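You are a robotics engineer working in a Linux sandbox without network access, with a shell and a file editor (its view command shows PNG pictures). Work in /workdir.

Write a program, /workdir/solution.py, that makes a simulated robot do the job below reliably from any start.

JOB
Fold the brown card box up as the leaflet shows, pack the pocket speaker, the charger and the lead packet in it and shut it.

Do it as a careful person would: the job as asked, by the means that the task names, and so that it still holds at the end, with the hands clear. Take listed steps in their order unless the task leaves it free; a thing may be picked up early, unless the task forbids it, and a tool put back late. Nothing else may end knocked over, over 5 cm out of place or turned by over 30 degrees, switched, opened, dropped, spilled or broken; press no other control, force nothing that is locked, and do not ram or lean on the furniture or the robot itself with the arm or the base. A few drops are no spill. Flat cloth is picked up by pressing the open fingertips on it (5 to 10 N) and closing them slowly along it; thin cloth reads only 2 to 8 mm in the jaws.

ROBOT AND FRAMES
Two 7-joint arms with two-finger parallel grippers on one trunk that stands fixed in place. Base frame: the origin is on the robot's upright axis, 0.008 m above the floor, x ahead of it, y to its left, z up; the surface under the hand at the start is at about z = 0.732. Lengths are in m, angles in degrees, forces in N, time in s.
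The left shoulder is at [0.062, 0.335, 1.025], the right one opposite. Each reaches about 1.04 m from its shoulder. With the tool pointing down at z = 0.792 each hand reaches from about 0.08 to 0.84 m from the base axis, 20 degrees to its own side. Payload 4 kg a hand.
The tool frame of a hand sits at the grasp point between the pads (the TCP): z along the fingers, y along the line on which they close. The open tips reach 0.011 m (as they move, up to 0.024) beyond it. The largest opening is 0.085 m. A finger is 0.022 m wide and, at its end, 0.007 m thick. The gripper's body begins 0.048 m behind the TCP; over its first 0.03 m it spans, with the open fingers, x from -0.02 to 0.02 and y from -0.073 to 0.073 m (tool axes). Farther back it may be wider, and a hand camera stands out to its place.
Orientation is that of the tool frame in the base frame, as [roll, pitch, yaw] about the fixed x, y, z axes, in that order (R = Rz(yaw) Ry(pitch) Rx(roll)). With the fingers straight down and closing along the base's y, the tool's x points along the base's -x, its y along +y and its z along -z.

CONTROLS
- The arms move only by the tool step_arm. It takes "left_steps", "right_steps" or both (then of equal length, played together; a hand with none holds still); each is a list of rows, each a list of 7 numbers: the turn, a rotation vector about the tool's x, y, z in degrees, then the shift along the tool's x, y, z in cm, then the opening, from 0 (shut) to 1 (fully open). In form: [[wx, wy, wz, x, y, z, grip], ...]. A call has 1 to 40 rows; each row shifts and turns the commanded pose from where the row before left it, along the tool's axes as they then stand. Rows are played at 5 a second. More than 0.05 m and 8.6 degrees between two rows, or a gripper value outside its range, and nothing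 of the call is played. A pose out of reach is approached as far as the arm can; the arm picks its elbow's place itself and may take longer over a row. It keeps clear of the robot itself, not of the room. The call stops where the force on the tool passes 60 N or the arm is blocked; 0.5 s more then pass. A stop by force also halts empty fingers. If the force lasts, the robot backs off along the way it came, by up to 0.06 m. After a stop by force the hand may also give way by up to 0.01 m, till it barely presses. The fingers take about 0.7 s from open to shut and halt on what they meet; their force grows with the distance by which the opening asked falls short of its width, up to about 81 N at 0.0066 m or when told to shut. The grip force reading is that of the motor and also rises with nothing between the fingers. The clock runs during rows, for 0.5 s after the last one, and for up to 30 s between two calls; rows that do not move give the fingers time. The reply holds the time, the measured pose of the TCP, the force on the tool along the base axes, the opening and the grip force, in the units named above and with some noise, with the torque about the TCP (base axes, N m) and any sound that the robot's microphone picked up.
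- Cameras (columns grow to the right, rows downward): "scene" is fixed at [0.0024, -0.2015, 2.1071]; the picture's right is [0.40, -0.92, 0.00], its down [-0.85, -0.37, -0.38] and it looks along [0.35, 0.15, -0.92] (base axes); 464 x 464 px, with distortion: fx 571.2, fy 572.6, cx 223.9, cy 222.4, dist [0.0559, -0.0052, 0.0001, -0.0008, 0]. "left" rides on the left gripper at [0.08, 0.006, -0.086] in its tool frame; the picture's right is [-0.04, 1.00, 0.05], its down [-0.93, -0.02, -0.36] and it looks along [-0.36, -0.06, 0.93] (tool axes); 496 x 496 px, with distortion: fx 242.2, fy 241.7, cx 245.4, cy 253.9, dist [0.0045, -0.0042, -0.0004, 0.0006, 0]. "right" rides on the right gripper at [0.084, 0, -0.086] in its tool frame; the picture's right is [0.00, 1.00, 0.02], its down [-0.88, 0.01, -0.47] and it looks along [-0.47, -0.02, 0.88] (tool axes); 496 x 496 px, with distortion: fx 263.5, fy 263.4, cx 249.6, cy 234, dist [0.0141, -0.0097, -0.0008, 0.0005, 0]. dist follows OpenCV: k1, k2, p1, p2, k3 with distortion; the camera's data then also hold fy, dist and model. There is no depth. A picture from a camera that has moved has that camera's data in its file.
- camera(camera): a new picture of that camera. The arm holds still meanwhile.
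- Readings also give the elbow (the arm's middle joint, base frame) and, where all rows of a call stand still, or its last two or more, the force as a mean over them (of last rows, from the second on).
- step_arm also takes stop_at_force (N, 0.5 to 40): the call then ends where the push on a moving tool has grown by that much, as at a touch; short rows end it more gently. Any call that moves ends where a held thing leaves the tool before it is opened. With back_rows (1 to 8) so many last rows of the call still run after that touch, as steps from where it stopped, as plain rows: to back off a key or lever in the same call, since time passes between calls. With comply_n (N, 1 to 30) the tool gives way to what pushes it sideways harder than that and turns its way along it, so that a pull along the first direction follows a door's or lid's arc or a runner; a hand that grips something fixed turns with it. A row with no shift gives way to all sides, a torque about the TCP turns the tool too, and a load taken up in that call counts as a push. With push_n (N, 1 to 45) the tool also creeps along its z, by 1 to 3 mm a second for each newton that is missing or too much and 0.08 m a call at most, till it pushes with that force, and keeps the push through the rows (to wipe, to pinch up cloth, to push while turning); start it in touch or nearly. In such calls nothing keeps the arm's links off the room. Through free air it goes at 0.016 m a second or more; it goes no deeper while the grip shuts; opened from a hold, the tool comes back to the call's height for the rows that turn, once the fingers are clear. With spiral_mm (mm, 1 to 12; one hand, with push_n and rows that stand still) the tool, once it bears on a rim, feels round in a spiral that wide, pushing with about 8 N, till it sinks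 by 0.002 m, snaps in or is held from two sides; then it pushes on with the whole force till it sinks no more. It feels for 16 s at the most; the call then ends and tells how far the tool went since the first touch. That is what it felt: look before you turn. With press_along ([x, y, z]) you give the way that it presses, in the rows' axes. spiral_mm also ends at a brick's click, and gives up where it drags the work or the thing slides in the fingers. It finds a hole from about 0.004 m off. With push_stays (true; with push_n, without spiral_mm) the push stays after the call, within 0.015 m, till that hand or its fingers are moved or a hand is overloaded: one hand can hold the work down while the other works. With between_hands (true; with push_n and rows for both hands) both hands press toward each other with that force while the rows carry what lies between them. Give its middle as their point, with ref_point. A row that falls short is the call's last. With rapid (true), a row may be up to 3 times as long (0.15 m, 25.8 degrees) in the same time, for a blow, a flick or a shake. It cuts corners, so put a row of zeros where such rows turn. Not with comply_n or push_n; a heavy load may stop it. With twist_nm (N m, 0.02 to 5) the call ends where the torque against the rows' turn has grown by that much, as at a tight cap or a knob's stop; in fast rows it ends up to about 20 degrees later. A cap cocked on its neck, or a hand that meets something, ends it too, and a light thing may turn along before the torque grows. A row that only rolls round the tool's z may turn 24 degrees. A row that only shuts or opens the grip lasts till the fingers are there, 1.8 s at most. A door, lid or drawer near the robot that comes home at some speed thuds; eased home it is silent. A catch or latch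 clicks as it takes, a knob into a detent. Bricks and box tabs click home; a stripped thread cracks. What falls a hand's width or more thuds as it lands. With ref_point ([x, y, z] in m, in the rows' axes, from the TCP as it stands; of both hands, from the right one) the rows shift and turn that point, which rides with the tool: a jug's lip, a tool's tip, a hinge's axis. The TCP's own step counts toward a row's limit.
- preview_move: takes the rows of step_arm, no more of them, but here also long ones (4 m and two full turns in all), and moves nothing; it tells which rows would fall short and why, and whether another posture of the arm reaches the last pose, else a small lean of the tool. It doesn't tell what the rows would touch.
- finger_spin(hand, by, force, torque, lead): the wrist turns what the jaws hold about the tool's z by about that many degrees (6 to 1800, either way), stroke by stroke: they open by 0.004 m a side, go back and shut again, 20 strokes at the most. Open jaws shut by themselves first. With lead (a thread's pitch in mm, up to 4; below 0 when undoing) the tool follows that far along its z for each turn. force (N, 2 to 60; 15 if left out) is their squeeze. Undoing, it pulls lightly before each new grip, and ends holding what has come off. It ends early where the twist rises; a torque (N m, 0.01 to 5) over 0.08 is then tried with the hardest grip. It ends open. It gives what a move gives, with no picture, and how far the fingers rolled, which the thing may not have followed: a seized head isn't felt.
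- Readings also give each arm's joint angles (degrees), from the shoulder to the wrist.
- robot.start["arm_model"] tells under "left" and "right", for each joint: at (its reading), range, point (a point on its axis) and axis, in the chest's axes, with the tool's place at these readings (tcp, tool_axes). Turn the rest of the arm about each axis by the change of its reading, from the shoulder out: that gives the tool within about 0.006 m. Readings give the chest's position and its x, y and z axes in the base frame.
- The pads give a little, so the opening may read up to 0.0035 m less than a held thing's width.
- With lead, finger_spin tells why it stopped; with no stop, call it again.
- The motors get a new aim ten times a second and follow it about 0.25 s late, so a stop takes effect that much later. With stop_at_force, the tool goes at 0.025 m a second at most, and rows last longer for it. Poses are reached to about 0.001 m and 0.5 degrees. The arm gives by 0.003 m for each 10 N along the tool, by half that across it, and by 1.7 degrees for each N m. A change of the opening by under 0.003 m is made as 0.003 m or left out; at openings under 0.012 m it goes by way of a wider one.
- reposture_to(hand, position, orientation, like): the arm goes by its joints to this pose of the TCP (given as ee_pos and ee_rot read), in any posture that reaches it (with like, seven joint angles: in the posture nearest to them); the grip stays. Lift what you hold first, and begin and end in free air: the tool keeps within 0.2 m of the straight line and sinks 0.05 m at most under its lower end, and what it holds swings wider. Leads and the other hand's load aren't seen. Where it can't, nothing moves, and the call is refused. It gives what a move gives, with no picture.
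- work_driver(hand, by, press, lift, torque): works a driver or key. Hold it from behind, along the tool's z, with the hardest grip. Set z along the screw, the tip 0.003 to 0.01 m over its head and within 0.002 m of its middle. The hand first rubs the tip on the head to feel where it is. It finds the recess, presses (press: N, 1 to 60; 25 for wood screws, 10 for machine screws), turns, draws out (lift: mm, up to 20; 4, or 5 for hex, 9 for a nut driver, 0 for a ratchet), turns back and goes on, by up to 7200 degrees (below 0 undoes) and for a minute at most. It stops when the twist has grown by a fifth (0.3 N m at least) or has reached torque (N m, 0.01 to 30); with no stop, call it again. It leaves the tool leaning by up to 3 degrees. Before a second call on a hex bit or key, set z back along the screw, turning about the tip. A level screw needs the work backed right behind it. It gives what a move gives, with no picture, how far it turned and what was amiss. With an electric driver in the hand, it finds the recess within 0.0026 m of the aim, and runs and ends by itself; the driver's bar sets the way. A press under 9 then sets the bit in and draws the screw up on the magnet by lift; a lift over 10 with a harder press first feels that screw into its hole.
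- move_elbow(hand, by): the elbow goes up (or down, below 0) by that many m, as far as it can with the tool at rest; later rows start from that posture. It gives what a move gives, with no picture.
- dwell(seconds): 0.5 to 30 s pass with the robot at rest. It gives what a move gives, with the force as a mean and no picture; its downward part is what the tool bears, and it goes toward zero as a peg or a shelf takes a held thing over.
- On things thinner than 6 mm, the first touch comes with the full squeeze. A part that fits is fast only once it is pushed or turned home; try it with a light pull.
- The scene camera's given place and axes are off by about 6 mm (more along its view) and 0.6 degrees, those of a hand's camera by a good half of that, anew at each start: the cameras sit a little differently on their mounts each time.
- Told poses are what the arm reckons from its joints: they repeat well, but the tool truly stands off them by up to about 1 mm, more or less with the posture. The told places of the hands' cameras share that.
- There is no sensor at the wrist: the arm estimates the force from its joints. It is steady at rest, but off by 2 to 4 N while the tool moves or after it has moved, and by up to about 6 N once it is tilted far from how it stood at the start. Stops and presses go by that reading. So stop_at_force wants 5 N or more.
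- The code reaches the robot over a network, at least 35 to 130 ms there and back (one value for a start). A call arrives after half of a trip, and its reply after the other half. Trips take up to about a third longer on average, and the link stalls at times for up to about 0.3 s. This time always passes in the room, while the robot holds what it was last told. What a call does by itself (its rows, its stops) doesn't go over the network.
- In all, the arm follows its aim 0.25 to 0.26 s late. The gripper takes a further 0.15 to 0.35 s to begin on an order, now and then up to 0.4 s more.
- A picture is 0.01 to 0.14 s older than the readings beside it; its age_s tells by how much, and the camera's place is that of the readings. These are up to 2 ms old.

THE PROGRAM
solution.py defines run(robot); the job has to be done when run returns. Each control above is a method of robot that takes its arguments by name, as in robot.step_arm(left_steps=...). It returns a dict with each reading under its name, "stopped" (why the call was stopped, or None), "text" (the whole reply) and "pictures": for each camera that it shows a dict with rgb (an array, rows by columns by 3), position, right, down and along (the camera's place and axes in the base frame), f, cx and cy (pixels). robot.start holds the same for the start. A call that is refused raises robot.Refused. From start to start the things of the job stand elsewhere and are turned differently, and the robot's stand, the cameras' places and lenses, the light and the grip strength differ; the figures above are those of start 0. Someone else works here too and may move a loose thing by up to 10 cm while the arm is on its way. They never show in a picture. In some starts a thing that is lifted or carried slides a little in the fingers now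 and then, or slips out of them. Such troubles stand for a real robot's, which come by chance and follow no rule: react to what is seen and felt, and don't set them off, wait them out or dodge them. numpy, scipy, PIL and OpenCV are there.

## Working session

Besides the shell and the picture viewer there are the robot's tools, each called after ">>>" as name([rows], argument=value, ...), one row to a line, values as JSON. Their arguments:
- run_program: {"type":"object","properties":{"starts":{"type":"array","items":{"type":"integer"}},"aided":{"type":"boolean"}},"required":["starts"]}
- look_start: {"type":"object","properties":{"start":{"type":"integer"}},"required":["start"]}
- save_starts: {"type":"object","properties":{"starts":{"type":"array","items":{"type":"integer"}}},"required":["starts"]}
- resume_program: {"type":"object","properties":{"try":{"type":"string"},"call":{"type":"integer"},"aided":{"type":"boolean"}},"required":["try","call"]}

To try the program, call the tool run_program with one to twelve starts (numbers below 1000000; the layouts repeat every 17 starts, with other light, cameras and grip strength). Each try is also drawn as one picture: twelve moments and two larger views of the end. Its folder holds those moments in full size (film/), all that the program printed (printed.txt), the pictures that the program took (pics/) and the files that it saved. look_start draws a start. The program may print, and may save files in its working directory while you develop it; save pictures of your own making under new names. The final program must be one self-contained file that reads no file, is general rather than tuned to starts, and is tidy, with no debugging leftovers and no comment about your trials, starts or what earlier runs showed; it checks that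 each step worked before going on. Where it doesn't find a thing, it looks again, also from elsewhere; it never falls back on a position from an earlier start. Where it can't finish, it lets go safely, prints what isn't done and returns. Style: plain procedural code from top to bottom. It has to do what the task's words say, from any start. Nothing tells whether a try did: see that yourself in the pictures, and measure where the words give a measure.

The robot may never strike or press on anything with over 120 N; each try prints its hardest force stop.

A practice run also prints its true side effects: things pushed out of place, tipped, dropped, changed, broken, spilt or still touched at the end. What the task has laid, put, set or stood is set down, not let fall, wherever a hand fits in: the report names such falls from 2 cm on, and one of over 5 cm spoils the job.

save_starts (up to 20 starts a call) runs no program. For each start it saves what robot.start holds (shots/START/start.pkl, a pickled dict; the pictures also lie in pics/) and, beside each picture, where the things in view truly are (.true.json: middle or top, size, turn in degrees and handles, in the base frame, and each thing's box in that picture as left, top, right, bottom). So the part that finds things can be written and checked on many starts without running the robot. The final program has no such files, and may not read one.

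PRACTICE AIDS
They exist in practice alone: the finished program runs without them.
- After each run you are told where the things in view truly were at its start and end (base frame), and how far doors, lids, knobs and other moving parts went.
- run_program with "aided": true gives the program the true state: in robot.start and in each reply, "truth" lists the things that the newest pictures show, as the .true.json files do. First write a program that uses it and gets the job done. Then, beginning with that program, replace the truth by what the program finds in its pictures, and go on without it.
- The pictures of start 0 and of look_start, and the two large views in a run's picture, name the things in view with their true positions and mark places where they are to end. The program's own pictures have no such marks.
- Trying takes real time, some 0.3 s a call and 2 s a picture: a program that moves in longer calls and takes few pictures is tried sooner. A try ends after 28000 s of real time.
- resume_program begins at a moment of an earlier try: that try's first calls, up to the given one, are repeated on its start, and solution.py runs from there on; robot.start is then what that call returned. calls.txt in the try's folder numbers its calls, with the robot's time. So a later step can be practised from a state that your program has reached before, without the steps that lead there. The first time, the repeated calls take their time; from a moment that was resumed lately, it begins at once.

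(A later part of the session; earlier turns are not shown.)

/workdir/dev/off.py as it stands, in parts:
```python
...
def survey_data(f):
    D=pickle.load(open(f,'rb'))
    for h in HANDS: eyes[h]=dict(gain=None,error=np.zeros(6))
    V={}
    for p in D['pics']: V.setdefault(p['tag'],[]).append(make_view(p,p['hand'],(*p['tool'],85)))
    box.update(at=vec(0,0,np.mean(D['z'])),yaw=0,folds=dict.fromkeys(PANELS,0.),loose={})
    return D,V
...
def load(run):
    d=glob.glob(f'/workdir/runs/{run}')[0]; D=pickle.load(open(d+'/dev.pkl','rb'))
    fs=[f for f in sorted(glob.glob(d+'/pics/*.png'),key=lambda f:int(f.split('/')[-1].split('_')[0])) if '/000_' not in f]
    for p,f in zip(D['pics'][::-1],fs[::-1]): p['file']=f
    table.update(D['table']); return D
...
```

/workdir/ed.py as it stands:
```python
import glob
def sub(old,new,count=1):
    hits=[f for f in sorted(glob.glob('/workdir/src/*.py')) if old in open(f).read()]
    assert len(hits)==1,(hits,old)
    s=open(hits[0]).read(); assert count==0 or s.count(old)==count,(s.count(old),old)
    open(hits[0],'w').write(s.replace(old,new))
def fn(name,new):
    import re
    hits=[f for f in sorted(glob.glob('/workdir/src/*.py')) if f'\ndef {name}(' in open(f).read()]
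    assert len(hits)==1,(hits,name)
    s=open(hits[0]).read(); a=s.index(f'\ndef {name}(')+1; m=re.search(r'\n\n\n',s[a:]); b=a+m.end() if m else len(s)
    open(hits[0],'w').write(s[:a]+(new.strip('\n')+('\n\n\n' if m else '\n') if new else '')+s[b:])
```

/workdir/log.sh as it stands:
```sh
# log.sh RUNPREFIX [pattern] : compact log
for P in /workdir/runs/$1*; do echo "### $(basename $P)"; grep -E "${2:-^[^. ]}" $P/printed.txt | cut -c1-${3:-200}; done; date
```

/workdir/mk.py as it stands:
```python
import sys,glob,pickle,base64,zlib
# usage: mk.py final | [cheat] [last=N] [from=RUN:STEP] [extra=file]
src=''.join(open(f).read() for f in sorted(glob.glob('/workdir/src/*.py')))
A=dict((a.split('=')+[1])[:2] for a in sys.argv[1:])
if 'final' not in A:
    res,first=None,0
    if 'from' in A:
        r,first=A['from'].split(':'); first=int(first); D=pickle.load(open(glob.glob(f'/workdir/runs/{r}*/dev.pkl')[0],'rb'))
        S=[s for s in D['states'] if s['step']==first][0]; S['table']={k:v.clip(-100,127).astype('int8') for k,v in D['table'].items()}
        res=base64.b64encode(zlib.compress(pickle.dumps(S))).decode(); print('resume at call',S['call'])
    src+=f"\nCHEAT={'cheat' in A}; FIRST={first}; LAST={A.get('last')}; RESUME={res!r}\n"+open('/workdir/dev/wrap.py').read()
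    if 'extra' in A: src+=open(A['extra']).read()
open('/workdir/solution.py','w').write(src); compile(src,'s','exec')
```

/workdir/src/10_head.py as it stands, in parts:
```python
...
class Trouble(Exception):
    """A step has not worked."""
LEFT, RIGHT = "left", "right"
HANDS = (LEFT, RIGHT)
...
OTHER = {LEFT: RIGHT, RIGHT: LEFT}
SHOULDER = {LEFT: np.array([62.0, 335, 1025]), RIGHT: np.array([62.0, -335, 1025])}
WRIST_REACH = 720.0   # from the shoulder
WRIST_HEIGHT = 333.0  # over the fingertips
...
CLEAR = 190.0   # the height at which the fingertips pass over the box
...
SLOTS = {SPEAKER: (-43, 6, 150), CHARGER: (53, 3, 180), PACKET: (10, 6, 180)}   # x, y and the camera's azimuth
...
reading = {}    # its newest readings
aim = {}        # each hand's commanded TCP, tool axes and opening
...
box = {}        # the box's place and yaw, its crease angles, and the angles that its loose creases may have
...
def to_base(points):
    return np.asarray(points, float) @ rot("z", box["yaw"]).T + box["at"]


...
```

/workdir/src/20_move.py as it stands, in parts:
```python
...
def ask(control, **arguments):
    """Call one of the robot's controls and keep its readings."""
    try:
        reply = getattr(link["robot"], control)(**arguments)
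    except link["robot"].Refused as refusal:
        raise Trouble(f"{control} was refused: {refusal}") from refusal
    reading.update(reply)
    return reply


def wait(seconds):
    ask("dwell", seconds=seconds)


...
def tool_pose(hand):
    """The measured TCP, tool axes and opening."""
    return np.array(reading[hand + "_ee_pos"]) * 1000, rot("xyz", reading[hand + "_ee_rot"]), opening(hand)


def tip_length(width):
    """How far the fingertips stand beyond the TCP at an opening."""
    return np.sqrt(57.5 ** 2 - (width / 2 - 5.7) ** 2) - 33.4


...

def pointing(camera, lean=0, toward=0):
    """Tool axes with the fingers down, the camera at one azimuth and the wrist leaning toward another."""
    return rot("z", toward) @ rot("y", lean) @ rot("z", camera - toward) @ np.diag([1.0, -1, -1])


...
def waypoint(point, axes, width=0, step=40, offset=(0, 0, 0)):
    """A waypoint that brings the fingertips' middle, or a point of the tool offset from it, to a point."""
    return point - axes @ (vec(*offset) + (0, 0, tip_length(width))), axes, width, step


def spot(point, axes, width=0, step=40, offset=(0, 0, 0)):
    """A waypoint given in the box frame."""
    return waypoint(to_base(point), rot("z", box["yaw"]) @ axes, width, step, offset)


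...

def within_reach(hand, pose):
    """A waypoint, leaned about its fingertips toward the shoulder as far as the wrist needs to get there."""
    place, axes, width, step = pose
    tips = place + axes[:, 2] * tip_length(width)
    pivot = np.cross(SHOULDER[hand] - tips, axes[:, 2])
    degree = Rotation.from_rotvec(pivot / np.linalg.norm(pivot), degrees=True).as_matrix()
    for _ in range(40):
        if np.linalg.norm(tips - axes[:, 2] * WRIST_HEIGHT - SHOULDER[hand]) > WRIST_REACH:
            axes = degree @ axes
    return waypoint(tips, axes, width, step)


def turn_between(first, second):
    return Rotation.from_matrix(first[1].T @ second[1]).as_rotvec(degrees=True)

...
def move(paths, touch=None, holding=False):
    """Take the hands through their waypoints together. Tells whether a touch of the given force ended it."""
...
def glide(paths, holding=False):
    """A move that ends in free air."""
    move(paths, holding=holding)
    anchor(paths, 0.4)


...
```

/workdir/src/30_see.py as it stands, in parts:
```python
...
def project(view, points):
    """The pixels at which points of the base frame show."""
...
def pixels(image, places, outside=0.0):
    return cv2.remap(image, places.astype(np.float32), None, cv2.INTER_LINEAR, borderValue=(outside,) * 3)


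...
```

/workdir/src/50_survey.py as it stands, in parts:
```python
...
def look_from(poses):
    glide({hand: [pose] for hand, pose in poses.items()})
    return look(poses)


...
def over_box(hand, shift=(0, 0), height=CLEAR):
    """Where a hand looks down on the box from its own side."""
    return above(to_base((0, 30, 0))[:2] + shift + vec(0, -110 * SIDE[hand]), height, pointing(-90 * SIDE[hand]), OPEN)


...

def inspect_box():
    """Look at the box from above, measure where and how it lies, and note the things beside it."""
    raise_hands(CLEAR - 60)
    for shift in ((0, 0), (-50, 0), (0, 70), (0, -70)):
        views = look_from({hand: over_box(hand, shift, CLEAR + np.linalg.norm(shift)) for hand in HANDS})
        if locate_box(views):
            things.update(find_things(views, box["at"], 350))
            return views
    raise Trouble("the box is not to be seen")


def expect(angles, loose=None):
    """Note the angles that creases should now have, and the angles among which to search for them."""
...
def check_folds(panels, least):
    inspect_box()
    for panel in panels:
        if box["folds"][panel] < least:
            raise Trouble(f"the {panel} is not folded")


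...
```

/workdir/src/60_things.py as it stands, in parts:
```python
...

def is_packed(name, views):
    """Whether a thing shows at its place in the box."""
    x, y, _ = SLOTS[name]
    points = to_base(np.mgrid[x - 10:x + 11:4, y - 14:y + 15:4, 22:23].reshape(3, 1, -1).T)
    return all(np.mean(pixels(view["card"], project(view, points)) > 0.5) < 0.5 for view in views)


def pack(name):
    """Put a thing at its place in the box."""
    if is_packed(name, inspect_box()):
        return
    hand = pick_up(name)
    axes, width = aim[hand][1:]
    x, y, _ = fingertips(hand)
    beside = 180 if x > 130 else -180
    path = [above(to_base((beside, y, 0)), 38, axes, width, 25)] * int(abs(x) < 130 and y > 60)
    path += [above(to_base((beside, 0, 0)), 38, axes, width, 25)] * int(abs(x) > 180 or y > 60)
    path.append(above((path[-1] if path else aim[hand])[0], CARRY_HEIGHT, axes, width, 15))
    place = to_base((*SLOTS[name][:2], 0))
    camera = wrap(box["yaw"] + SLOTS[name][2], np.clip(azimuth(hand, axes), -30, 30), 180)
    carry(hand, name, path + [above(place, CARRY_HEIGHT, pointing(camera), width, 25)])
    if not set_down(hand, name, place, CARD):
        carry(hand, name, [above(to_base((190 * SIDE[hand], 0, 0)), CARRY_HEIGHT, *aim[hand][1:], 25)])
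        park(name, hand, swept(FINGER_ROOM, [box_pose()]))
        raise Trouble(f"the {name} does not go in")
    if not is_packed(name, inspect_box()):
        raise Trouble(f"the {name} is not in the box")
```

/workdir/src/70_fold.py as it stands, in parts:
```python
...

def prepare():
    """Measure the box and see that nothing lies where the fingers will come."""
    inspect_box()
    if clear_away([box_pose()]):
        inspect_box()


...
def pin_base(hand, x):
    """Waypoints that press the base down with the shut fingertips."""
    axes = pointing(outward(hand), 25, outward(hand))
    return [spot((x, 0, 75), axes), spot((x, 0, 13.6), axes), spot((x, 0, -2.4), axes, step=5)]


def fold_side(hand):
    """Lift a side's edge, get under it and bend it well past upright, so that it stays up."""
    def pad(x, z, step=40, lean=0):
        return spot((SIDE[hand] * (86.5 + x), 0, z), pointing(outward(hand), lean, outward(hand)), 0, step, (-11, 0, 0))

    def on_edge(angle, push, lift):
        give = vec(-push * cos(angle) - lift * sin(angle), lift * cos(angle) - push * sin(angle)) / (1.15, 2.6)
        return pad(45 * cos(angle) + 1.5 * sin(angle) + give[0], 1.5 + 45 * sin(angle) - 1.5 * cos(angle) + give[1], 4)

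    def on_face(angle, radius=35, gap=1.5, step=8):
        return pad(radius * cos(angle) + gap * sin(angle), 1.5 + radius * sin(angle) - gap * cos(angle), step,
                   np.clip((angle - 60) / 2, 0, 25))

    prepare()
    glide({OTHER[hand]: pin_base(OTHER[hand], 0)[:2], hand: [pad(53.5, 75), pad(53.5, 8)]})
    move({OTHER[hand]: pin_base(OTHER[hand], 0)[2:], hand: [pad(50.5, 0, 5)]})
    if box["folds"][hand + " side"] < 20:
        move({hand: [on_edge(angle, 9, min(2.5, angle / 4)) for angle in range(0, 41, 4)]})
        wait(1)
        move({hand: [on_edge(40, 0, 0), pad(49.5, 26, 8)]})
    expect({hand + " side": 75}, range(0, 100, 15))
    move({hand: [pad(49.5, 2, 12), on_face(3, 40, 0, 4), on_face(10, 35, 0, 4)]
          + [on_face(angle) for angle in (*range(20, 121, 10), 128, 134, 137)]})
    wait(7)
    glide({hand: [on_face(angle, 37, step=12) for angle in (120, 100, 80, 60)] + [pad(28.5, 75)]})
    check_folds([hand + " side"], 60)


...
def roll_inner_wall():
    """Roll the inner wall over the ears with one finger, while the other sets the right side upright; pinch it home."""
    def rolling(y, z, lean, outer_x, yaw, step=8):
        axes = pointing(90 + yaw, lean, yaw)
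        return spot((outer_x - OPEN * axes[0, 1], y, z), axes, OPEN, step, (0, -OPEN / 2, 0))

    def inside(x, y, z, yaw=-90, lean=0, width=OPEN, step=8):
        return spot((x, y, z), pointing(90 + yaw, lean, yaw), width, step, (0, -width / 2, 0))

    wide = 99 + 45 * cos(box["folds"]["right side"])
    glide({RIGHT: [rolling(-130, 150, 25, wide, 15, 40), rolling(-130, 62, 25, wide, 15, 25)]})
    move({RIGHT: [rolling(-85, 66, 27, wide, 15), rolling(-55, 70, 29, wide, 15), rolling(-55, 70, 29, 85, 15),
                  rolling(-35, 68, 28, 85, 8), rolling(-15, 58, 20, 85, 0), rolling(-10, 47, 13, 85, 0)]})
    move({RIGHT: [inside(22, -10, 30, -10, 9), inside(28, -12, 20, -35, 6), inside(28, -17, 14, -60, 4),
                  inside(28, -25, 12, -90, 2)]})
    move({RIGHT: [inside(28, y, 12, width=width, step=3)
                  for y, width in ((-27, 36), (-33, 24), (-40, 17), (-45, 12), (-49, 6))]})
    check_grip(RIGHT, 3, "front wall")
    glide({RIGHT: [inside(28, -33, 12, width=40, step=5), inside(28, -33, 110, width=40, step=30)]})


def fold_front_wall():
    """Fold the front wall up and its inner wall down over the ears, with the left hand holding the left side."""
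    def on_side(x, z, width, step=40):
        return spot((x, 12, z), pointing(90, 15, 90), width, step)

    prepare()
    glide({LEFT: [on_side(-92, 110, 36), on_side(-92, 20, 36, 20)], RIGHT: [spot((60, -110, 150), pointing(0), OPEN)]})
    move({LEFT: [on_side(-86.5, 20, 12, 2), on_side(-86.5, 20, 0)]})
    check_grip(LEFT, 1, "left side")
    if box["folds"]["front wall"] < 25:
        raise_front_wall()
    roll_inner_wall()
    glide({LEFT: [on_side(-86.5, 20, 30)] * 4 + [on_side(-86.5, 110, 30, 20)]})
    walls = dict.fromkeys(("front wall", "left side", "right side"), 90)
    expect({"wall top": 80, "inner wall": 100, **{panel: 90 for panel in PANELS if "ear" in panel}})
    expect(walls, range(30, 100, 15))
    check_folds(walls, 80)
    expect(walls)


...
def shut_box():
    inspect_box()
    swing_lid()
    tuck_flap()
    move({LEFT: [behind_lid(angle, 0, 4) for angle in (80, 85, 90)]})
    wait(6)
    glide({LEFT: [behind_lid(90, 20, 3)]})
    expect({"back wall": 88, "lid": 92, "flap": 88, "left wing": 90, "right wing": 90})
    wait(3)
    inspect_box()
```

View /workdir/tmp/b.png

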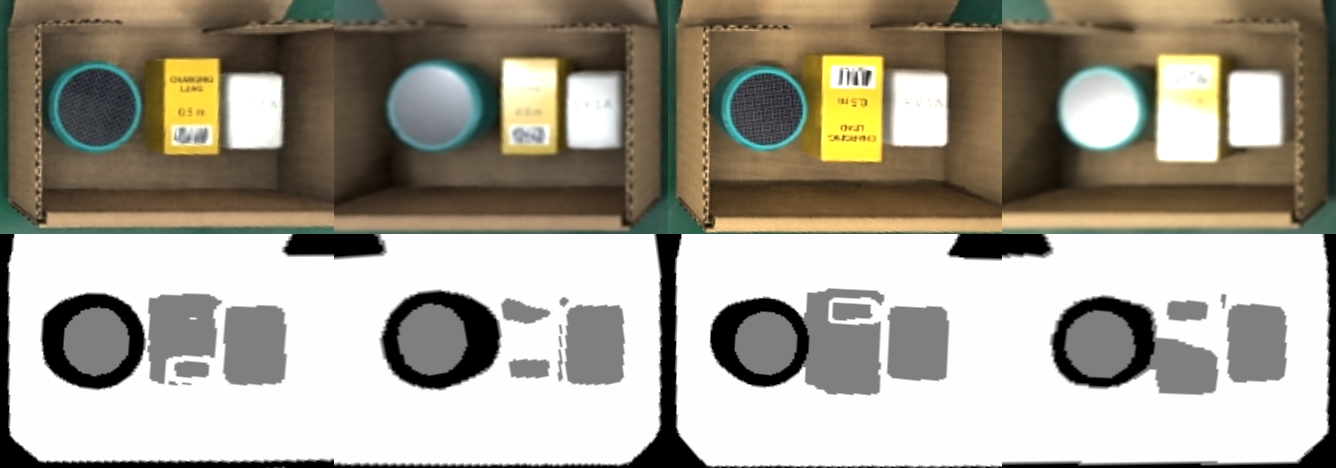

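```bash
cd /workdir && ls shots | tr '\n' ' '; cat > tmp/t9.py <<'E'
import json,glob,numpy as np
for s in range(17):
    T={}
    for k in (s,s+17,s+34):
      for f in glob.glob(f'/workdir/shots/{k}/pics/*.true.json')+glob.glob(f'/workdir/shots/{k}/*.true.json'):
        j=json.load(open(f)); j=j if isinstance(j,list) else j.get('things',j)
        for t in j: T.setdefault(t['name'],t)
    o=f'{s:2d}'
    for n in ('pocket speaker','charger','lead packet'):
        if n in T:
            c=np.array(T[n]['centre'][:2])*1000; o+=f" | {n[:3]} {c[0]:.0f},{c[1]:.0f} y{T[n]['yaw']:.0f} L{np.linalg.norm(c-(62,335)):.0f} R{np.linalg.norm(c-(62,-335)):.0f}"
    print(o)
E
python3 tmp/t9.py
```

```text
0 1 10 11 12 13 14 15 16 2 3 4 5 6 7 8 9  0 | poc 613,419 y80 L557 R934 | cha 446,357 y79 L385 R791 | lea 393,-126 y163 L568 R391
 1 | poc 687,281 y-144 L627 R878 | cha 509,-279 y-149 L759 R450 | lea 613,220 y75 L563 R782
 2 | poc 576,-282 y86 L803 R517 | cha 408,163 y19 L386 R606 | lea 563,164 y63 L529 R707
 3 | poc 352,420 y169 L302 R809 | cha 384,-169 y139 L598 R362 | lea 541,297 y-149 L481 R793
 4 | poc 477,-316 y159 L772 R415 | cha 417,74 y-78 L441 R542 | lea 460,143 y138 L442 R622
 5 | poc 643,76 y144 L636 R712 | cha 464,148 y-159 L443 R628 | lea 326,-302 y-171 L690 R266
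 6 | poc 535,434 y-28 L483 R903 | cha 470,-52 y-33 L562 R497 | lea 375,472 y-14 L342 R866
 7 | poc 462,-221 y131 L685 R416 | cha 247,335 y-124 L185 R695 | lea 462,435 y6 L412 R868
 8 | poc 669,-266 y41 L854 R611 | cha 600,292 y-102 L540 R826 | lea 738,210 y-112 L687 R868
 9 | poc 702,226 y81 L649 R851 | cha 362,-129 y53 L553 R364 | lea 470,225 y-51 L423 R693
10 | poc 512,335 y-23 L450 R807 | cha 645,251 y-104 L589 R827 | lea 448,-256 y144 L706 R394
11 | poc 320,449 y99 L282 R825 | cha 416,492 y25 L387 R900 | lea 571,-105 y8 L673 R559
12 | poc 557,189 y122 L516 R721 | cha 687,13 y120 L703 R715 | lea 315,-213 y-29 L604 R281
13 | poc 598,235 y71 L545 R782 | cha 517,339 y125 L455 R813 | lea 518,-254 y162 L745 R463
14 | poc 374,43 y81 L427 R490 | cha 539,88 y34 L537 R638 | lea 424,-332 y0 L759 R362
15 | poc 539,-192 y73 L711 R498 | cha 648,201 y144 L601 R794 | lea 370,175 y-130 L347 R596
16 | poc 451,190 y-172 L415 R653 | cha 567,191 y15 L525 R729 | lea 544,-208 y-114 L726 R498
```

```bash
cd /workdir && grep -B4 -A3 ">> 42" runs/042_start7/printed.txt | cut -c1-200; grep -n "heard" runs/042_start1/*.txt | head -3; python3 - <<'E'
import pickle
D=pickle.load(open('/workdir/shots/0/start.pkl','rb')); print([k for k in D])
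E
```

```text
. 38 72 raise_hands:315 L[324 -132 191] e[1 0 -1] F[0 -0 -1] w72.1/0 |  err[-1.2 -1.1 0.7 0.2] t0
. 39 74 hover_over:862 R[-519 142 335] e[0 -0 0] F[0 -1 -1] w84.8/0 |  err[-1.2 -1.1 0.7 0.2] t0
. 40 76 hover_over:865 L[232 114 150] e[-1 -0 0] F[-0 -1 -1] w84.8/0 |  err[-1.2 -1.1 0.7 0.2] t0
THG 41 | cha 248 337 34x48 e 0.6 1.8 l-2.2 a0
>> 42 ['left hand out of reach, approached as far as the arm can: row 2 (row 2: joint 4 at its end (1 is at the shoulder); short by 0.029 m and 1.0 degrees)']
. 42 78 hover_over:865 L[232 114 116] e[0 0 0] F[1 -1 -1] w84.8/0 |  err[-1.2 -1.1 0.7 0.2] t0
a pose is out of reach; trying again
. 43 80 let_go:326 L[232 114 176] e[-0 0 -0] F[1 0 -2] w84.8/0 R[-519 143 395] e[-0 -1 -0] F[-1 -0 1] w84.8/0 |  err[-1.2 -1.1 0.7 0.2] t0
runs/042_start1/printed.txt:275:>> 294 ['heard: click, click']
['stopped', 'text', 'clock', 'left_ee_pos', 'left_ee_rot', 'left_force', 'left_wrist_torque', 'left_grip_width', 'left_grasp_force', 'left_joint angles', 'left_elbow', 'right_ee_pos', 'right_ee_rot', 'right_force', 'right_wrist_torque', 'right_grip_width', 'right_grasp_force', 'right_joint angles', 'right_elbow', 'chest position', 'chest axes', 'pictures', 'arm_model']
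```

```bash
cd /workdir && cat > tmp/e1.py <<'E'
from ed import *
sub('''WRIST_REACH = 720.0   # from the shoulder''','''WRIST_NEAREST, WRIST_REACH = 260.0, 720.0   # from the shoulder''')
fn('within_reach','''
def within_reach(hand, pose):
    """A waypoint, leaned about its fingertips to or from the shoulder as far as the wrist needs to get there."""
    place, axes, width, step = pose
    tips = place + axes[:, 2] * tip_length(width)
    pivot = np.cross(SHOULDER[hand] - tips, axes[:, 2])
    degree = Rotation.from_rotvec(pivot / np.linalg.norm(pivot), degrees=True).as_matrix()
    for _ in range(40):
        distance = np.linalg.norm(tips - axes[:, 2] * WRIST_HEIGHT - SHOULDER[hand])
        if WRIST_NEAREST <= distance <= WRIST_REACH:
            break
        axes = (degree if distance > WRIST_REACH else degree.T) @ axes
    return waypoint(tips, axes, width, step)
''')
sub('''    reading.update(reply)
    return reply''','''    reading.update(reply)
    box["clicks"] += " ".join(re.findall(r"heard: .*", reply["text"])).count("click")
    return reply''')
sub('"""Call one of the robot\'s controls and keep its readings."""','"""Call one of the robot\'s controls, keep its readings and count the clicks that it heard."""')
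sub('loose={})','loose={}, clicks=0)')
sub('''def pointing(camera''','''def deflection(hand):
    """How far what a hand presses on holds it off its commanded place."""
    return np.linalg.norm(aim[hand][0] - tool_pose(hand)[0])


def pointing(camera''')
sub('''    move({OTHER[hand]: pin_base(OTHER[hand], 0)[2:], hand: [pad(50.5, 0, 5)]})
    if box["folds"][hand + " side"] < 20:
        move({hand: [on_edge(angle, 9, min(2.5, angle / 4)) for angle in range(0, 41, 4)]})
        wait(1)
        move({hand: [on_edge(40, 0, 0), pad(49.5, 26, 8)]})
''','''    move({OTHER[hand]: pin_base(OTHER[hand], 0)[2:]})
    if box["folds"][hand + " side"] < 10 and not any(lift_edge(push) for push in (12, 16, 21)):
        raise Trouble(f"the {hand} side's edge does not come up")
''')
sub('''    prepare()
    glide({OTHER[hand]: pin_base(OTHER[hand], 0)[:2], hand: [pad(53.5, 75), pad(53.5, 8)]})''','''    def lift_edge(push):
        move({hand: [pad(52, 8, 12), pad(50.5, -1, 5)] + [on_edge(0, push, -2.5)] * 3
              + [on_edge(angle, push, min(2.5, angle / 4)) for angle in range(4, 41, 4)]})
        wait(1)
        lifted = deflection(hand) > 3.5
        move({hand: [on_edge(40, 0, 0), pad(52, 26, 8)]})
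        return lifted

    prepare()
    glide({OTHER[hand]: pin_base(OTHER[hand], 0)[:2], hand: [pad(53.5, 75), pad(53.5, 8)]})''')
sub('''    glide({RIGHT: [inside(28, -33, 12, width=40, step=5), inside(28, -33, 110, width=40, step=30)]})
''','''    glide({RIGHT: [inside(28, -33, 12, width=40, step=5), inside(28, -33, 65, width=40, step=20)]})


def lock_tabs():
    """Press the front wall's top down till both tabs have clicked into the base."""
    def on_top(x, z, width=0, step=20):
        return spot((x, -52, z), pointing(0), width, step)

    for x, depth in ((28, 5), (48, 7), (-48, 7), (0, 11)):
        glide({RIGHT: [on_top(x, 65)] * 4 + [on_top(x, 54)]})
        move({RIGHT: [on_top(x, 48 - depth, step=3)] * 6})
        glide({RIGHT: [on_top(x, 54, step=6), on_top(x, 65)]})
        if box["clicks"] >= 2:
            return
    raise Trouble("the inner wall's tabs have not clicked")
''')
sub('''    glide({LEFT: [on_side(-86.5, 20, 30)] * 4 + [on_side(-86.5, 110, 30, 20)]})
''','''    glide({LEFT: [on_side(-86.5, 20, 30)] * 4 + [on_side(-86.5, 90, 30, 20), on_side(-170, 60, 150, 30)]})
''')
sub('''    check_folds(walls, 80)
''','''    lock_tabs()
    check_folds(walls, 80)
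''')
fn('is_packed','''
def is_packed(name, views):
    """Whether one of the pictures shows a thing at its place in the box."""
    x, y, _ = SLOTS[name]
    points = to_base(np.mgrid[x - 10:x + 11:4, y - 14:y + 15:4, 22:23].reshape(3, 1, -1).T)
    return any(np.mean(pixels(view["card"], project(view, points), 1) > 0.5) < 0.5 for view in views)
''')
sub('''    if not is_packed(name, inspect_box()):
        raise''','''    if not (is_packed(name, inspect_box()) or is_packed(name, look_at_box((-60, 0)))):
        raise''')
sub('''def inspect_box():''','''def look_at_box(shift):
    return look_from({hand: over_box(hand, shift, CLEAR + np.linalg.norm(shift)) for hand in HANDS})


def inspect_box():''')
sub('''        views = look_from({hand: over_box(hand, shift, CLEAR + np.linalg.norm(shift)) for hand in HANDS})
        if locate_box''','''        views = look_at_box(shift)
        if locate_box''')
sub('''    expect({"back wall": 88, "lid": 92, "flap": 88, "left wing": 90, "right wing": 90})
    wait(3)
    inspect_box()''','''    expect({"flap": 85, "left wing": 90, "right wing": 90})
    expect({"back wall": 88, "lid": 92}, range(20, 91, 10))
    wait(3)
    check_folds(["back wall", "lid"], 80)''')
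E
PYTHONPATH=. python3 tmp/e1.py && python3 mk.py cheat
```

```text
(no output)
```

```bash
cd /workdir && PYTHONPATH=. python3 -c "
from ed import *
sub('on_side(-170, 60, 150, 30)','on_side(-170, 130, 30)')" && python3 mk.py cheat
```

```text
(no output)
```

>>> run_program(starts=[7,8,10,11,14], aided=true)

```text
start 7: the program ran to its end; ended at 425 s after 190 calls; force stops 0; side effects: none; picture: runs/043_start7/film.png
truly, at the start (base frame, m): brown card box middle [0.416, 0.137, 0.734], turned 104.0 degrees; pocket speaker middle [0.462, -0.221, 0.743], turned 131.0 degrees; brown card box inside top [0.414, 0.136, 0.735], turned 104.0 degrees; charger middle [0.247, 0.335, 0.742], turned -124.0 degrees; lead packet middle [0.462, 0.435, 0.741], turned 6.0 degrees; leaflet middle [0.658, -0.208, 0.865], turned -88.0 degrees; brown card box right front ear middle [0.469, 0.262, 0.734], turned to -0.0 degrees (shut 90.0, open 0.0); brown card box right side middle [0.389, 0.243, 0.734], turned to 0.0 degrees (shut 90.0, open 0.0); wash basket middle [0.667, -0.64, 0.772], turned -85.0 degrees; brown card box inner wall middle [0.542, 0.168, 0.734], turned to -0.0 degrees (shut 90.0, open 0.0); brown card box wall top middle [0.518, 0.162, 0.734], turned to -0.0 degrees (shut 90.0, open 0.0); brown card box front wall middle [0.492, 0.156, 0.734], turned to -0.0 degrees (shut 90.0, open 0.0)
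truly, at the end (base frame, m): brown card box middle [0.477, 0.227, 0.734], turned -101.0 degrees; pocket speaker middle [0.462, -0.221, 0.743], turned 131.0 degrees; brown card box inside top [0.479, 0.227, 0.735], turned -101.0 degrees; charger middle [0.318, 0.465, 0.742], turned -125.0 degrees; lead packet middle [0.462, 0.484, 0.741], turned 6.0 degrees; brown card box inner wall middle [0.389, 0.245, 0.797], turned to 23.7 degrees (shut 90.0, open 0.0); brown card box wall top middle [0.393, 0.244, 0.772], turned to 9.4 degrees (shut 90.0, open 0.0); brown card box right front ear middle [0.409, 0.177, 0.761], turned to 82.6 degrees (shut 90.0, open 0.0); brown card box left back ear middle [0.542, 0.281, 0.76], turned to 89.8 degrees (shut 90.0, open 0.0); brown card box left side middle [0.495, 0.316, 0.756], turned to 79.5 degrees (shut 90.0, open 0.0); brown card box front wall middle [0.408, 0.241, 0.752], turned to 51.9 degrees (shut 90.0, open 0.0); brown card box left front ear middle [0.437, 0.299, 0.761], turned to 91.0 degrees (shut 90.0, open 0.0); brown card box right side middle [0.459, 0.138, 0.756], turned to 78.9 degrees (shut 90.0, open 0.0); brown card box right back ear middle [0.517, 0.152, 0.761], turned to 88.2 degrees (shut 90.0, open 0.0); brown card box back wall middle [0.555, 0.212, 0.734], turned to -0.0 degrees (shut 90.0, open 0.0); brown card box left lid wing middle [0.649, 0.294, 0.734], turned to 0.0 degrees (shut 90.0, open 0.0)
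truly, parts that move: brown card box right front ear turns from 90 (shut) to 0 (open) degrees: -0 at the start, -2.8 to 152.9 on the way, 82.6 at the end; brown card box right side turns from 90 (shut) to 0 (open) degrees: 0 at the start, 0 to 135.8 on the way, 78.9 at the end; brown card box inner wall turns from 90 (shut) to 0 (open) degrees: -0 at the start, -3.2 to 69.2 on the way, 23.7 at the end; brown card box wall top turns from 90 (shut) to 0 (open) degrees: -0 at the start, -1.9 to 35.4 on the way, 9.4 at the end; brown card box front wall turns from 90 (shut) to 0 (open) degrees: -0 at the start, -0 to 90.7 on the way, 51.9 at the end; brown card box right back ear turns from 90 (shut) to 0 (open) degrees: 0 at the start, -2.8 to 151.1 on the way, 88.2 at the end; brown card box right lid wing turns from 90 (shut) to 0 (open) degrees: 0 at the start, 0 to 0.1 on the way, 0.1 at the end; brown card box left front ear turns from 90 (shut) to 0 (open) degrees: -0 at the start, -1.1 to 155.9 on the way, 91 at the end

start 8: the program ran to its end; ended at 237 s after 123 calls; force stops 0; side effects: none; picture: runs/043_start8/film.png
truly, at the start (base frame, m): brown card box middle [0.632, 0.033, 0.747], turned -98.0 degrees; pocket speaker middle [0.669, -0.266, 0.757], turned 41.0 degrees; brown card box inside top [0.634, 0.032, 0.749], turned -98.0 degrees; charger middle [0.6, 0.292, 0.755], turned -102.0 degrees; lead packet middle [0.738, 0.21, 0.754], turned -112.0 degrees; brown card box left front ear middle [0.565, 0.151, 0.747], turned to -0.0 degrees (shut 90.0, open 0.0); brown card box right front ear middle [0.537, -0.065, 0.747], turned to -0.0 degrees (shut 90.0, open 0.0); brown card box left side middle [0.646, 0.141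, 0.747], turned to 0.0 degrees (shut 90.0, open 0.0); brown card box right side middle [0.618, -0.076, 0.747], turned to 0.0 degrees (shut 90.0, open 0.0); brown card box inner wall middle [0.503, 0.05, 0.747], turned to 0.0 degrees (shut 90.0, open 0.0); brown card box wall top middle [0.528, 0.046, 0.747], turned to -0.0 degrees (shut 90.0, open 0.0); brown card box front wall middle [0.553, 0.043, 0.747], turned to -0.0 degrees (shut 90.0, open 0.0); brown card box right back ear middle [0.696, -0.086, 0.747], turned to 0.0 degrees (shut 90.0, open 0.0); brown card box left back ear middle [0.724, 0.13, 0.747], turned to 0.0 degrees (shut 90.0, open 0.0)
truly, at the end (base frame, m): brown card box middle [0.565, 0.114, 0.747], turned -84.0 degrees; pocket speaker middle [0.669, -0.266, 0.757], turned 41.0 degrees; brown card box inside top [0.566, 0.114, 0.749], turned -84.0 degrees; charger middle [0.571, 0.336, 0.755], turned -101.0 degrees; lead packet middle [0.685, 0.372, 0.754], turned -112.0 degrees; brown card box right side middle [0.576, 0.005, 0.748], turned to 1.0 degrees (shut 90.0, open 0.0); brown card box back wall middle [0.644, 0.122, 0.747], turned to 0.0 degrees (shut 90.0, open 0.0); brown card box front wall middle [0.486, 0.106, 0.747], turned to 0.0 degrees (shut 90.0, open 0.0); brown card box left side middle [0.554, 0.223, 0.747], turned to 0.0 degrees (shut 90.0, open 0.0); brown card box right back ear middle [0.654, 0.014, 0.748], turned to 0.0 degrees (shut 90.0, open 0.0); brown card box right front ear middle [0.495, -0.003, 0.748], turned to 0.0 degrees (shut 90.0, open 0.0); brown card box wall top middle [0.46, 0.103, 0.747], turned to -0.0 degrees (shut 90.0, open 0.0); brown card box left back ear middle [0.632, 0.23, 0.747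], turned to 0.0 degrees (shut 90.0, open 0.0); brown card box left front ear middle [0.472, 0.214, 0.747], turned to 0.0 degrees (shut 90.0, open 0.0); brown card box inner wall middle [0.435, 0.101, 0.747], turned to -0.0 degrees (shut 90.0, open 0.0); brown card box lid middle [0.717, 0.13, 0.747], turned to -0.0 degrees (shut 90.0, open 0.0)
truly, parts that move: brown card box left front ear turns from 90 (shut) to 0 (open) degrees: -0 at the start, -0 to -0 on the way, 0 at the end; brown card box right front ear turns from 90 (shut) to 0 (open) degrees: -0 at the start, -0 to -0 on the way, 0 at the end; brown card box left side turns from 90 (shut) to 0 (open) degrees: 0 at the start, 0 to 0 on the way, 0 at the end; brown card box right side turns from 90 (shut) to 0 (open) degrees: 0 at the start, 0 to 1 on the way, 1 at the end; brown card box inner wall turns from 90 (shut) to 0 (open) degrees: 0 at the start, 0 to 0 on the way, -0 at the end; brown card box wall top turns from 90 (shut) to 0 (open) degrees: -0 at the start, -0 to -0 on the way, -0 at the end; brown card box front wall turns from 90 (shut) to 0 (open) degrees: -0 at the start, -0 to -0 on the way, 0 at the end; brown card box right back ear turns from 90 (shut) to 0 (open) degrees: 0 at the start, 0 to 0 on the way, 0 at the end

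start 10: the program ran to its end; ended at 668 s after 321 calls; force stops 0; side effects: none; picture: runs/043_start10/film.png
truly, at the start (base frame, m): brown card box middle [0.487, 0.029, 0.744], turned 1.0 degrees; pocket speaker middle [0.512, 0.335, 0.752], turned -23.0 degrees; brown card box inside top [0.487, 0.031, 0.745], turned 1.0 degrees; charger middle [0.645, 0.251, 0.752], turned -104.0 degrees; lead packet middle [0.448, -0.256, 0.751], turned 144.0 degrees; brown card box inner wall middle [0.489, -0.102, 0.744], turned to 0.0 degrees (shut 90.0, open 0.0); brown card box wall top middle [0.489, -0.076, 0.744], turned to -0.0 degrees (shut 90.0, open 0.0); brown card box lid flap middle [0.483, 0.252, 0.744], turned to 0.0 degrees (shut 90.0, open 0.0); brown card box left front ear middle [0.379, -0.055, 0.744], turned to -0.0 degrees (shut 90.0, open 0.0); brown card box front wall middle [0.488, -0.05, 0.744], turned to -0.0 degrees (shut 90.0, open 0.0); brown card box lid middle [0.485, 0.182, 0.744], turned to -0.0 degrees (shut 90.0, open 0.0); brown card box right lid wing middle [0.583, 0.186, 0.744], turned to 0.0 degrees (shut 90.0, open 0.0); brown card box left side middle [0.378, 0.027, 0.744], turned to 0.0 degrees (shut 90.0, open 0.0); brown card box right front ear middle [0.597, -0.051, 0.744], turned to -0.0 degrees (shut 90.0, open 0.0); leaflet middle [0.662, -0.358, 0.875], turned -96.0 degrees; brown card box left lid wing middle [0.386, 0.183, 0.744], turned to 0.0 degrees (shut 90.0, open 0.0)
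truly, at the end (base frame, m): brown card box left lid wing middle [0.485, 0.244, 0.773], turned to 89.4 degrees (shut 90.0, open 0.0); brown card box right lid wing middle [0.482, 0.08, 0.773], turned to 90.7 degrees (shut 90.0, open 0.0); brown card box left side middle [0.48, 0.249, 0.766], turned to 89.0 degrees (shut 90.0, open 0.0); brown card box right side middle [0.478, 0.075, 0.766], turned to 89.0 degrees (shut 90.0, open 0.0); brown card box lid middle [0.486, 0.162, 0.789], turned to 92.0 degrees (shut 90.0, open 0.0); brown card box wall top middle [0.425, 0.162, 0.789], turned to 77.9 degrees (shut 90.0, open 0.0); brown card box back wall middle [0.537, 0.161, 0.766], turned to 87.1 degrees (shut 90.0, open 0.0); brown card box lid flap middle [0.434, 0.162, 0.772], turned to 87.5 degrees (shut 90.0, open 0.0); brown card box inner wall middle [0.429, 0.162, 0.768], turned to 101.0 degrees (shut 90.0, open 0.0); brown card box front wall middle [0.422, 0.162, 0.766], turned to 89.5 degrees (shut 90.0, open 0.0); leaflet middle [0.662, -0.358, 0.875], turned -96.0 degrees
truly, parts that move: brown card box inner wall turns from 90 (shut) to 0 (open) degrees: 0 at the start, -7.8 to 109.1 on the way, 101 at the end; brown card box wall top turns from 90 (shut) to 0 (open) degrees: -0 at the start, -0 to 98.3 on the way, 77.9 at the end; brown card box lid flap turns from 90 (shut) to 0 (open) degrees: 0 at the start, -0.8 to 117.3 on the way, 87.5 at the end; brown card box left front ear turns from 90 (shut) to 0 (open) degrees: -0 at the start, -0.3 to 157.6 on the way, 89.6 at the end; brown card box front wall turns from 90 (shut) to 0 (open) degrees: -0 at the start, -0 to 90.6 on the way, 89.5 at the end; brown card box lid turns from 90 (shut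) to 0 (open) degrees: -0 at the start, -0.2 to 92 on the way, 92 at the end; brown card box right lid wing turns from 90 (shut) to 0 (open) degrees: 0 at the start, 0 to 157.1 on the way, 90.7 at the end; brown card box left side turns from 90 (shut) to 0 (open) degrees: 0 at the start, 0 to 134.3 on the way, 89 at the end

start 11: the program ran to its end; ended at 525 s after 233 calls; force stops 0; side effects: none; picture: runs/043_start11/film.png
truly, at the start (base frame, m): brown card box middle [0.436, 0.179, 0.733], turned -179.0 degrees; pocket speaker middle [0.32, 0.449, 0.741], turned 99.0 degrees; brown card box inside top [0.436, 0.177, 0.734], turned -179.0 degrees; charger middle [0.416, 0.492, 0.742], turned 25.0 degrees; lead packet middle [0.571, -0.105, 0.741], turned 8.0 degrees; brown card box right lid wing middle [0.341, 0.021, 0.733], turned to 0.0 degrees (shut 90.0, open 0.0); brown card box right back ear middle [0.329, 0.098, 0.733], turned to 0.0 degrees (shut 90.0, open 0.0); brown card box back wall middle [0.438, 0.1, 0.733], turned to -0.0 degrees (shut 90.0, open 0.0); brown card box lid middle [0.439, 0.026, 0.733], turned to -0.0 degrees (shut 90.0, open 0.0); brown card box right side middle [0.327, 0.176, 0.733], turned to 0.0 degrees (shut 90.0, open 0.0); brown card box lid flap middle [0.441, -0.044, 0.733], turned to 0.0 degrees (shut 90.0, open 0.0); brown card box left lid wing middle [0.538, 0.025, 0.733], turned to 0.0 degrees (shut 90.0, open 0.0); brown card box left back ear middle [0.547, 0.103, 0.733], turned to 0.0 degrees (shut 90.0, open 0.0); brown card box right front ear middle [0.325, 0.258, 0.733], turned to -0.0 degrees (shut 90.0, open 0.0); brown card box front wall middle [0.434, 0.258, 0.733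], turned to -0.0 degrees (shut 90.0, open 0.0); brown card box left side middle [0.545, 0.181, 0.733], turned to 0.0 degrees (shut 90.0, open 0.0)
truly, at the end (base frame, m): brown card box middle [0.406, 0.348, 0.733], turned -118.0 degrees; pocket speaker middle [0.32, 0.554, 0.741], turned 99.0 degrees; brown card box inside top [0.408, 0.347, 0.735], turned -118.0 degrees; charger middle [0.416, 0.492, 0.742], turned 25.0 degrees; lead packet middle [0.571, -0.105, 0.741], turned 8.0 degrees; brown card box right front ear middle [0.323, 0.293, 0.769], turned to 100.4 degrees (shut 90.0, open 0.0); brown card box inner wall middle [0.349, 0.378, 0.787], turned to 48.2 degrees (shut 90.0, open 0.0); brown card box left back ear middle [0.485, 0.38, 0.759], turned to 88.4 degrees (shut 90.0, open 0.0); brown card box right back ear middle [0.414, 0.243, 0.767], turned to 82.1 degrees (shut 90.0, open 0.0); brown card box left side middle [0.449, 0.428, 0.755], turned to 80.0 degrees (shut 90.0, open 0.0); brown card box wall top middle [0.332, 0.388, 0.772], turned to 47.8 degrees (shut 90.0, open 0.0); brown card box right side middle [0.357, 0.256, 0.747], turned to 36.9 degrees (shut 90.0, open 0.0); brown card box left front ear middle [0.389, 0.428, 0.76], turned to 90.2 degrees (shut 90.0, open 0.0); brown card box front wall middle [0.344, 0.381, 0.751], turned to 51.8 degrees (shut 90.0, open 0.0); brown card box left lid wing middle [0.59, 0.361, 0.733], turned to 1.3 degrees (shut 90.0, open 0.0); brown card box back wall middle [0.476, 0.311, 0.733], turned to 0.2 degrees (shut 90.0, open 0.0)
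truly, parts that move: brown card box right lid wing turns from 90 (shut) to 0 (open) degrees: 0 at the start, 0 to 1.4 on the way, 1.3 at the end; brown card box right back ear turns from 90 (shut) to 0 (open) degrees: 0 at the start, 0 to 152.8 on the way, 82.1 at the end; brown card box back wall turns from 90 (shut) to 0 (open) degrees: -0 at the start, -0.4 to 1.4 on the way, 0.2 at the end; brown card box lid turns from 90 (shut) to 0 (open) degrees: -0 at the start, -0.3 to 0.1 on the way, -0.3 at the end; brown card box right side turns from 90 (shut) to 0 (open) degrees: 0 at the start, 0 to 133 on the way, 36.9 at the end; brown card box lid flap turns from 90 (shut) to 0 (open) degrees: 0 at the start, 0 to 0 on the way, 0 at the end; brown card box left lid wing turns from 90 (shut) to 0 (open) degrees: 0 at the start, 0 to 1.3 on the way, 1.3 at the end; brown card box left back ear turns from 90 (shut) to 0 (open) degrees: 0 at the start, -2 to 152 on the way, 88.4 at the end

start 14: the program ran to its end; ended at 547 s after 284 calls; force stops 0; side effects: pocket speaker on the floor; picture: runs/043_start14/film.png
truly, at the start (base frame, m): brown card box middle [0.548, -0.146, 0.742], turned -83.0 degrees; pocket speaker middle [0.374, 0.043, 0.75], turned 81.0 degrees; brown card box inside top [0.55, -0.145, 0.743], turned -83.0 degrees; charger middle [0.539, 0.088, 0.75], turned 34.0 degrees; lead packet middle [0.424, -0.332, 0.749], turned 0.0 degrees; brown card box right front ear middle [0.479, -0.263, 0.742], turned to -0.0 degrees (shut 90.0, open 0.0); brown card box right side middle [0.561, -0.254, 0.742], turned to 0.0 degrees (shut 90.0, open 0.0); brown card box left front ear middle [0.454, -0.047, 0.742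], turned to -0.0 degrees (shut 90.0, open 0.0); brown card box front wall middle [0.469, -0.155, 0.742], turned to -0.0 degrees (shut 90.0, open 0.0); brown card box wall top middle [0.443, -0.158, 0.742], turned to -0.0 degrees (shut 90.0, open 0.0); brown card box inner wall middle [0.418, -0.161, 0.742], turned to 0.0 degrees (shut 90.0, open 0.0); brown card box left side middle [0.535, -0.037, 0.742], turned to 0.0 degrees (shut 90.0, open 0.0); brown card box right back ear middle [0.639, -0.245, 0.742], turned to 0.0 degrees (shut 90.0, open 0.0); brown card box left back ear middle [0.613, -0.028, 0.742], turned to 0.0 degrees (shut 90.0, open 0.0); brown card box back wall middle [0.627, -0.136, 0.742], turned to -0.0 degrees (shut 90.0, open 0.0); leaflet middle [0.589, -0.573, 0.873], turned -106.0 degrees
truly, at the end (base frame, m): brown card box middle [0.468, -0.01, 0.742], turned -87.0 degrees; pocket speaker middle [0.335, 1.217, 0.01], turned 53.0 degrees; brown card box inside top [0.469, -0.009, 0.743], turned -87.0 degrees; charger middle [0.569, 0.209, 0.75], turned 34.0 degrees; lead packet middle [0.424, -0.332, 0.749], turned 0.0 degrees; leaflet middle [0.589, -0.573, 0.873], turned -106.0 degrees; brown card box right lid wing middle [0.608, -0.085, 0.803], turned to 90.5 degrees (shut 90.0, open 0.0); brown card box left lid wing middle [0.6, 0.079, 0.803], turned to 89.7 degrees (shut 90.0, open 0.0); brown card box right side middle [0.472, -0.096, 0.764], turned to 88.9 degrees (shut 90.0, open 0.0); brown card box left side middle [0.464, 0.077, 0.764], turned to 89.4 degrees (shut 90.0, open 0.0); brown card box right back ear middle [0.524, -0.068, 0.765], turned to 88.8 degrees (shut 90.0, open 0.0)
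truly, parts that move: brown card box right front ear turns from 90 (shut) to 0 (open) degrees: -0 at the start, -0.6 to 152.2 on the way, 89.6 at the end; brown card box right side turns from 90 (shut) to 0 (open) degrees: 0 at the start, 0 to 134.5 on the way, 88.9 at the end; brown card box left front ear turns from 90 (shut) to 0 (open) degrees: -0 at the start, -0.9 to 154.8 on the way, 89.6 at the end; brown card box front wall turns from 90 (shut) to 0 (open) degrees: -0 at the start, -0 to 90.5 on the way, 89.4 at the end; brown card box wall top turns from 90 (shut) to 0 (open) degrees: -0 at the start, -0 to 98.2 on the way, 81.5 at the end; brown card box inner wall turns from 90 (shut) to 0 (open) degrees: 0 at the start, -8 to 109 on the way, 97.5 at the end; brown card box left side turns from 90 (shut) to 0 (open) degrees: 0 at the start, 0 to 134.7 on the way, 89.4 at the end; brown card box right back ear turns from 90 (shut) to 0 (open) degrees: 0 at the start, -0.6 to 152.3 on the way, 88.8 at the end
```

```bash
cd /workdir && ./log.sh 043 '^(>>|[a-z]|St|CH|Tr|END)' 170
```

```text
### 043_start10
>> 177 ['heard: click, click']
END 321 t=667 FW90 WT78 IW101 BW87 LID92 FLA88 RS89 RFE90 RBE89 RW91 LS89 LFE90 LBE89 LW89 err[0.7 -1.2 0.0 0.1] t0
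### 043_start11
the left side is not folded; trying again
the inner wall's tabs have not clicked; trying again
the inner wall's tabs have not clicked; trying again
Stopped, as the inner wall's tabs have not clicked. Not done: folding and locking the front wall, folding the back wall, the wings and the flap, packing the pocket speake
END 233 t=525 FW52 WT48 IW48 RS37 RFE100 RBE82 RW1 LS80 LFE90 LBE88 LW1 err[-68.3 -30.4 0.1 -9.5] t0
### 043_start14
>> 48 ['heard: thud, thud']
>> 153 ['heard: click, click']
the pocket speaker is not to be found; trying again
the pocket speaker is not to be found; trying again
Stopped, as the pocket speaker is not to be found. Not done: packing the pocket speaker, packing the charger, packing the lead packet, shutting the box
END 284 t=547 FW89 WT82 IW98 BW28 FLA68 RS89 RFE90 RBE89 RW90 LS89 LFE90 LBE90 LW90 err[1.4 1.0 0.7 0.5] t0
### 043_start7
the right hand does not hold the front wall; trying again
CHEAT left front ear
CHEAT left back ear
CHEAT wall top
the right hand does not hold the front wall; trying again
CHEAT left back ear
CHEAT wall top
Stopped, as the right hand does not hold the front wall. Not done: folding and locking the front wall, folding the back wall, the wings and the flap, packing the pocket s
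END 190 t=425 FW52 WT9 IW24 RS79 RFE83 RBE88 LS80 LFE91 LBE90 err[0.1 17.8 0.8 1.4] t0
### 043_start8
the right side's edge does not come up; trying again
the right side's edge does not come up; trying again
Stopped, as the right side's edge does not come up. Not done: folding the right side, folding the left side, folding the right ears, folding the left ears, folding and lo
END 123 t=237 RS1 err[-12.0 1.2 0.1 -0.3] t0
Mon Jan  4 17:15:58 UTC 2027
```

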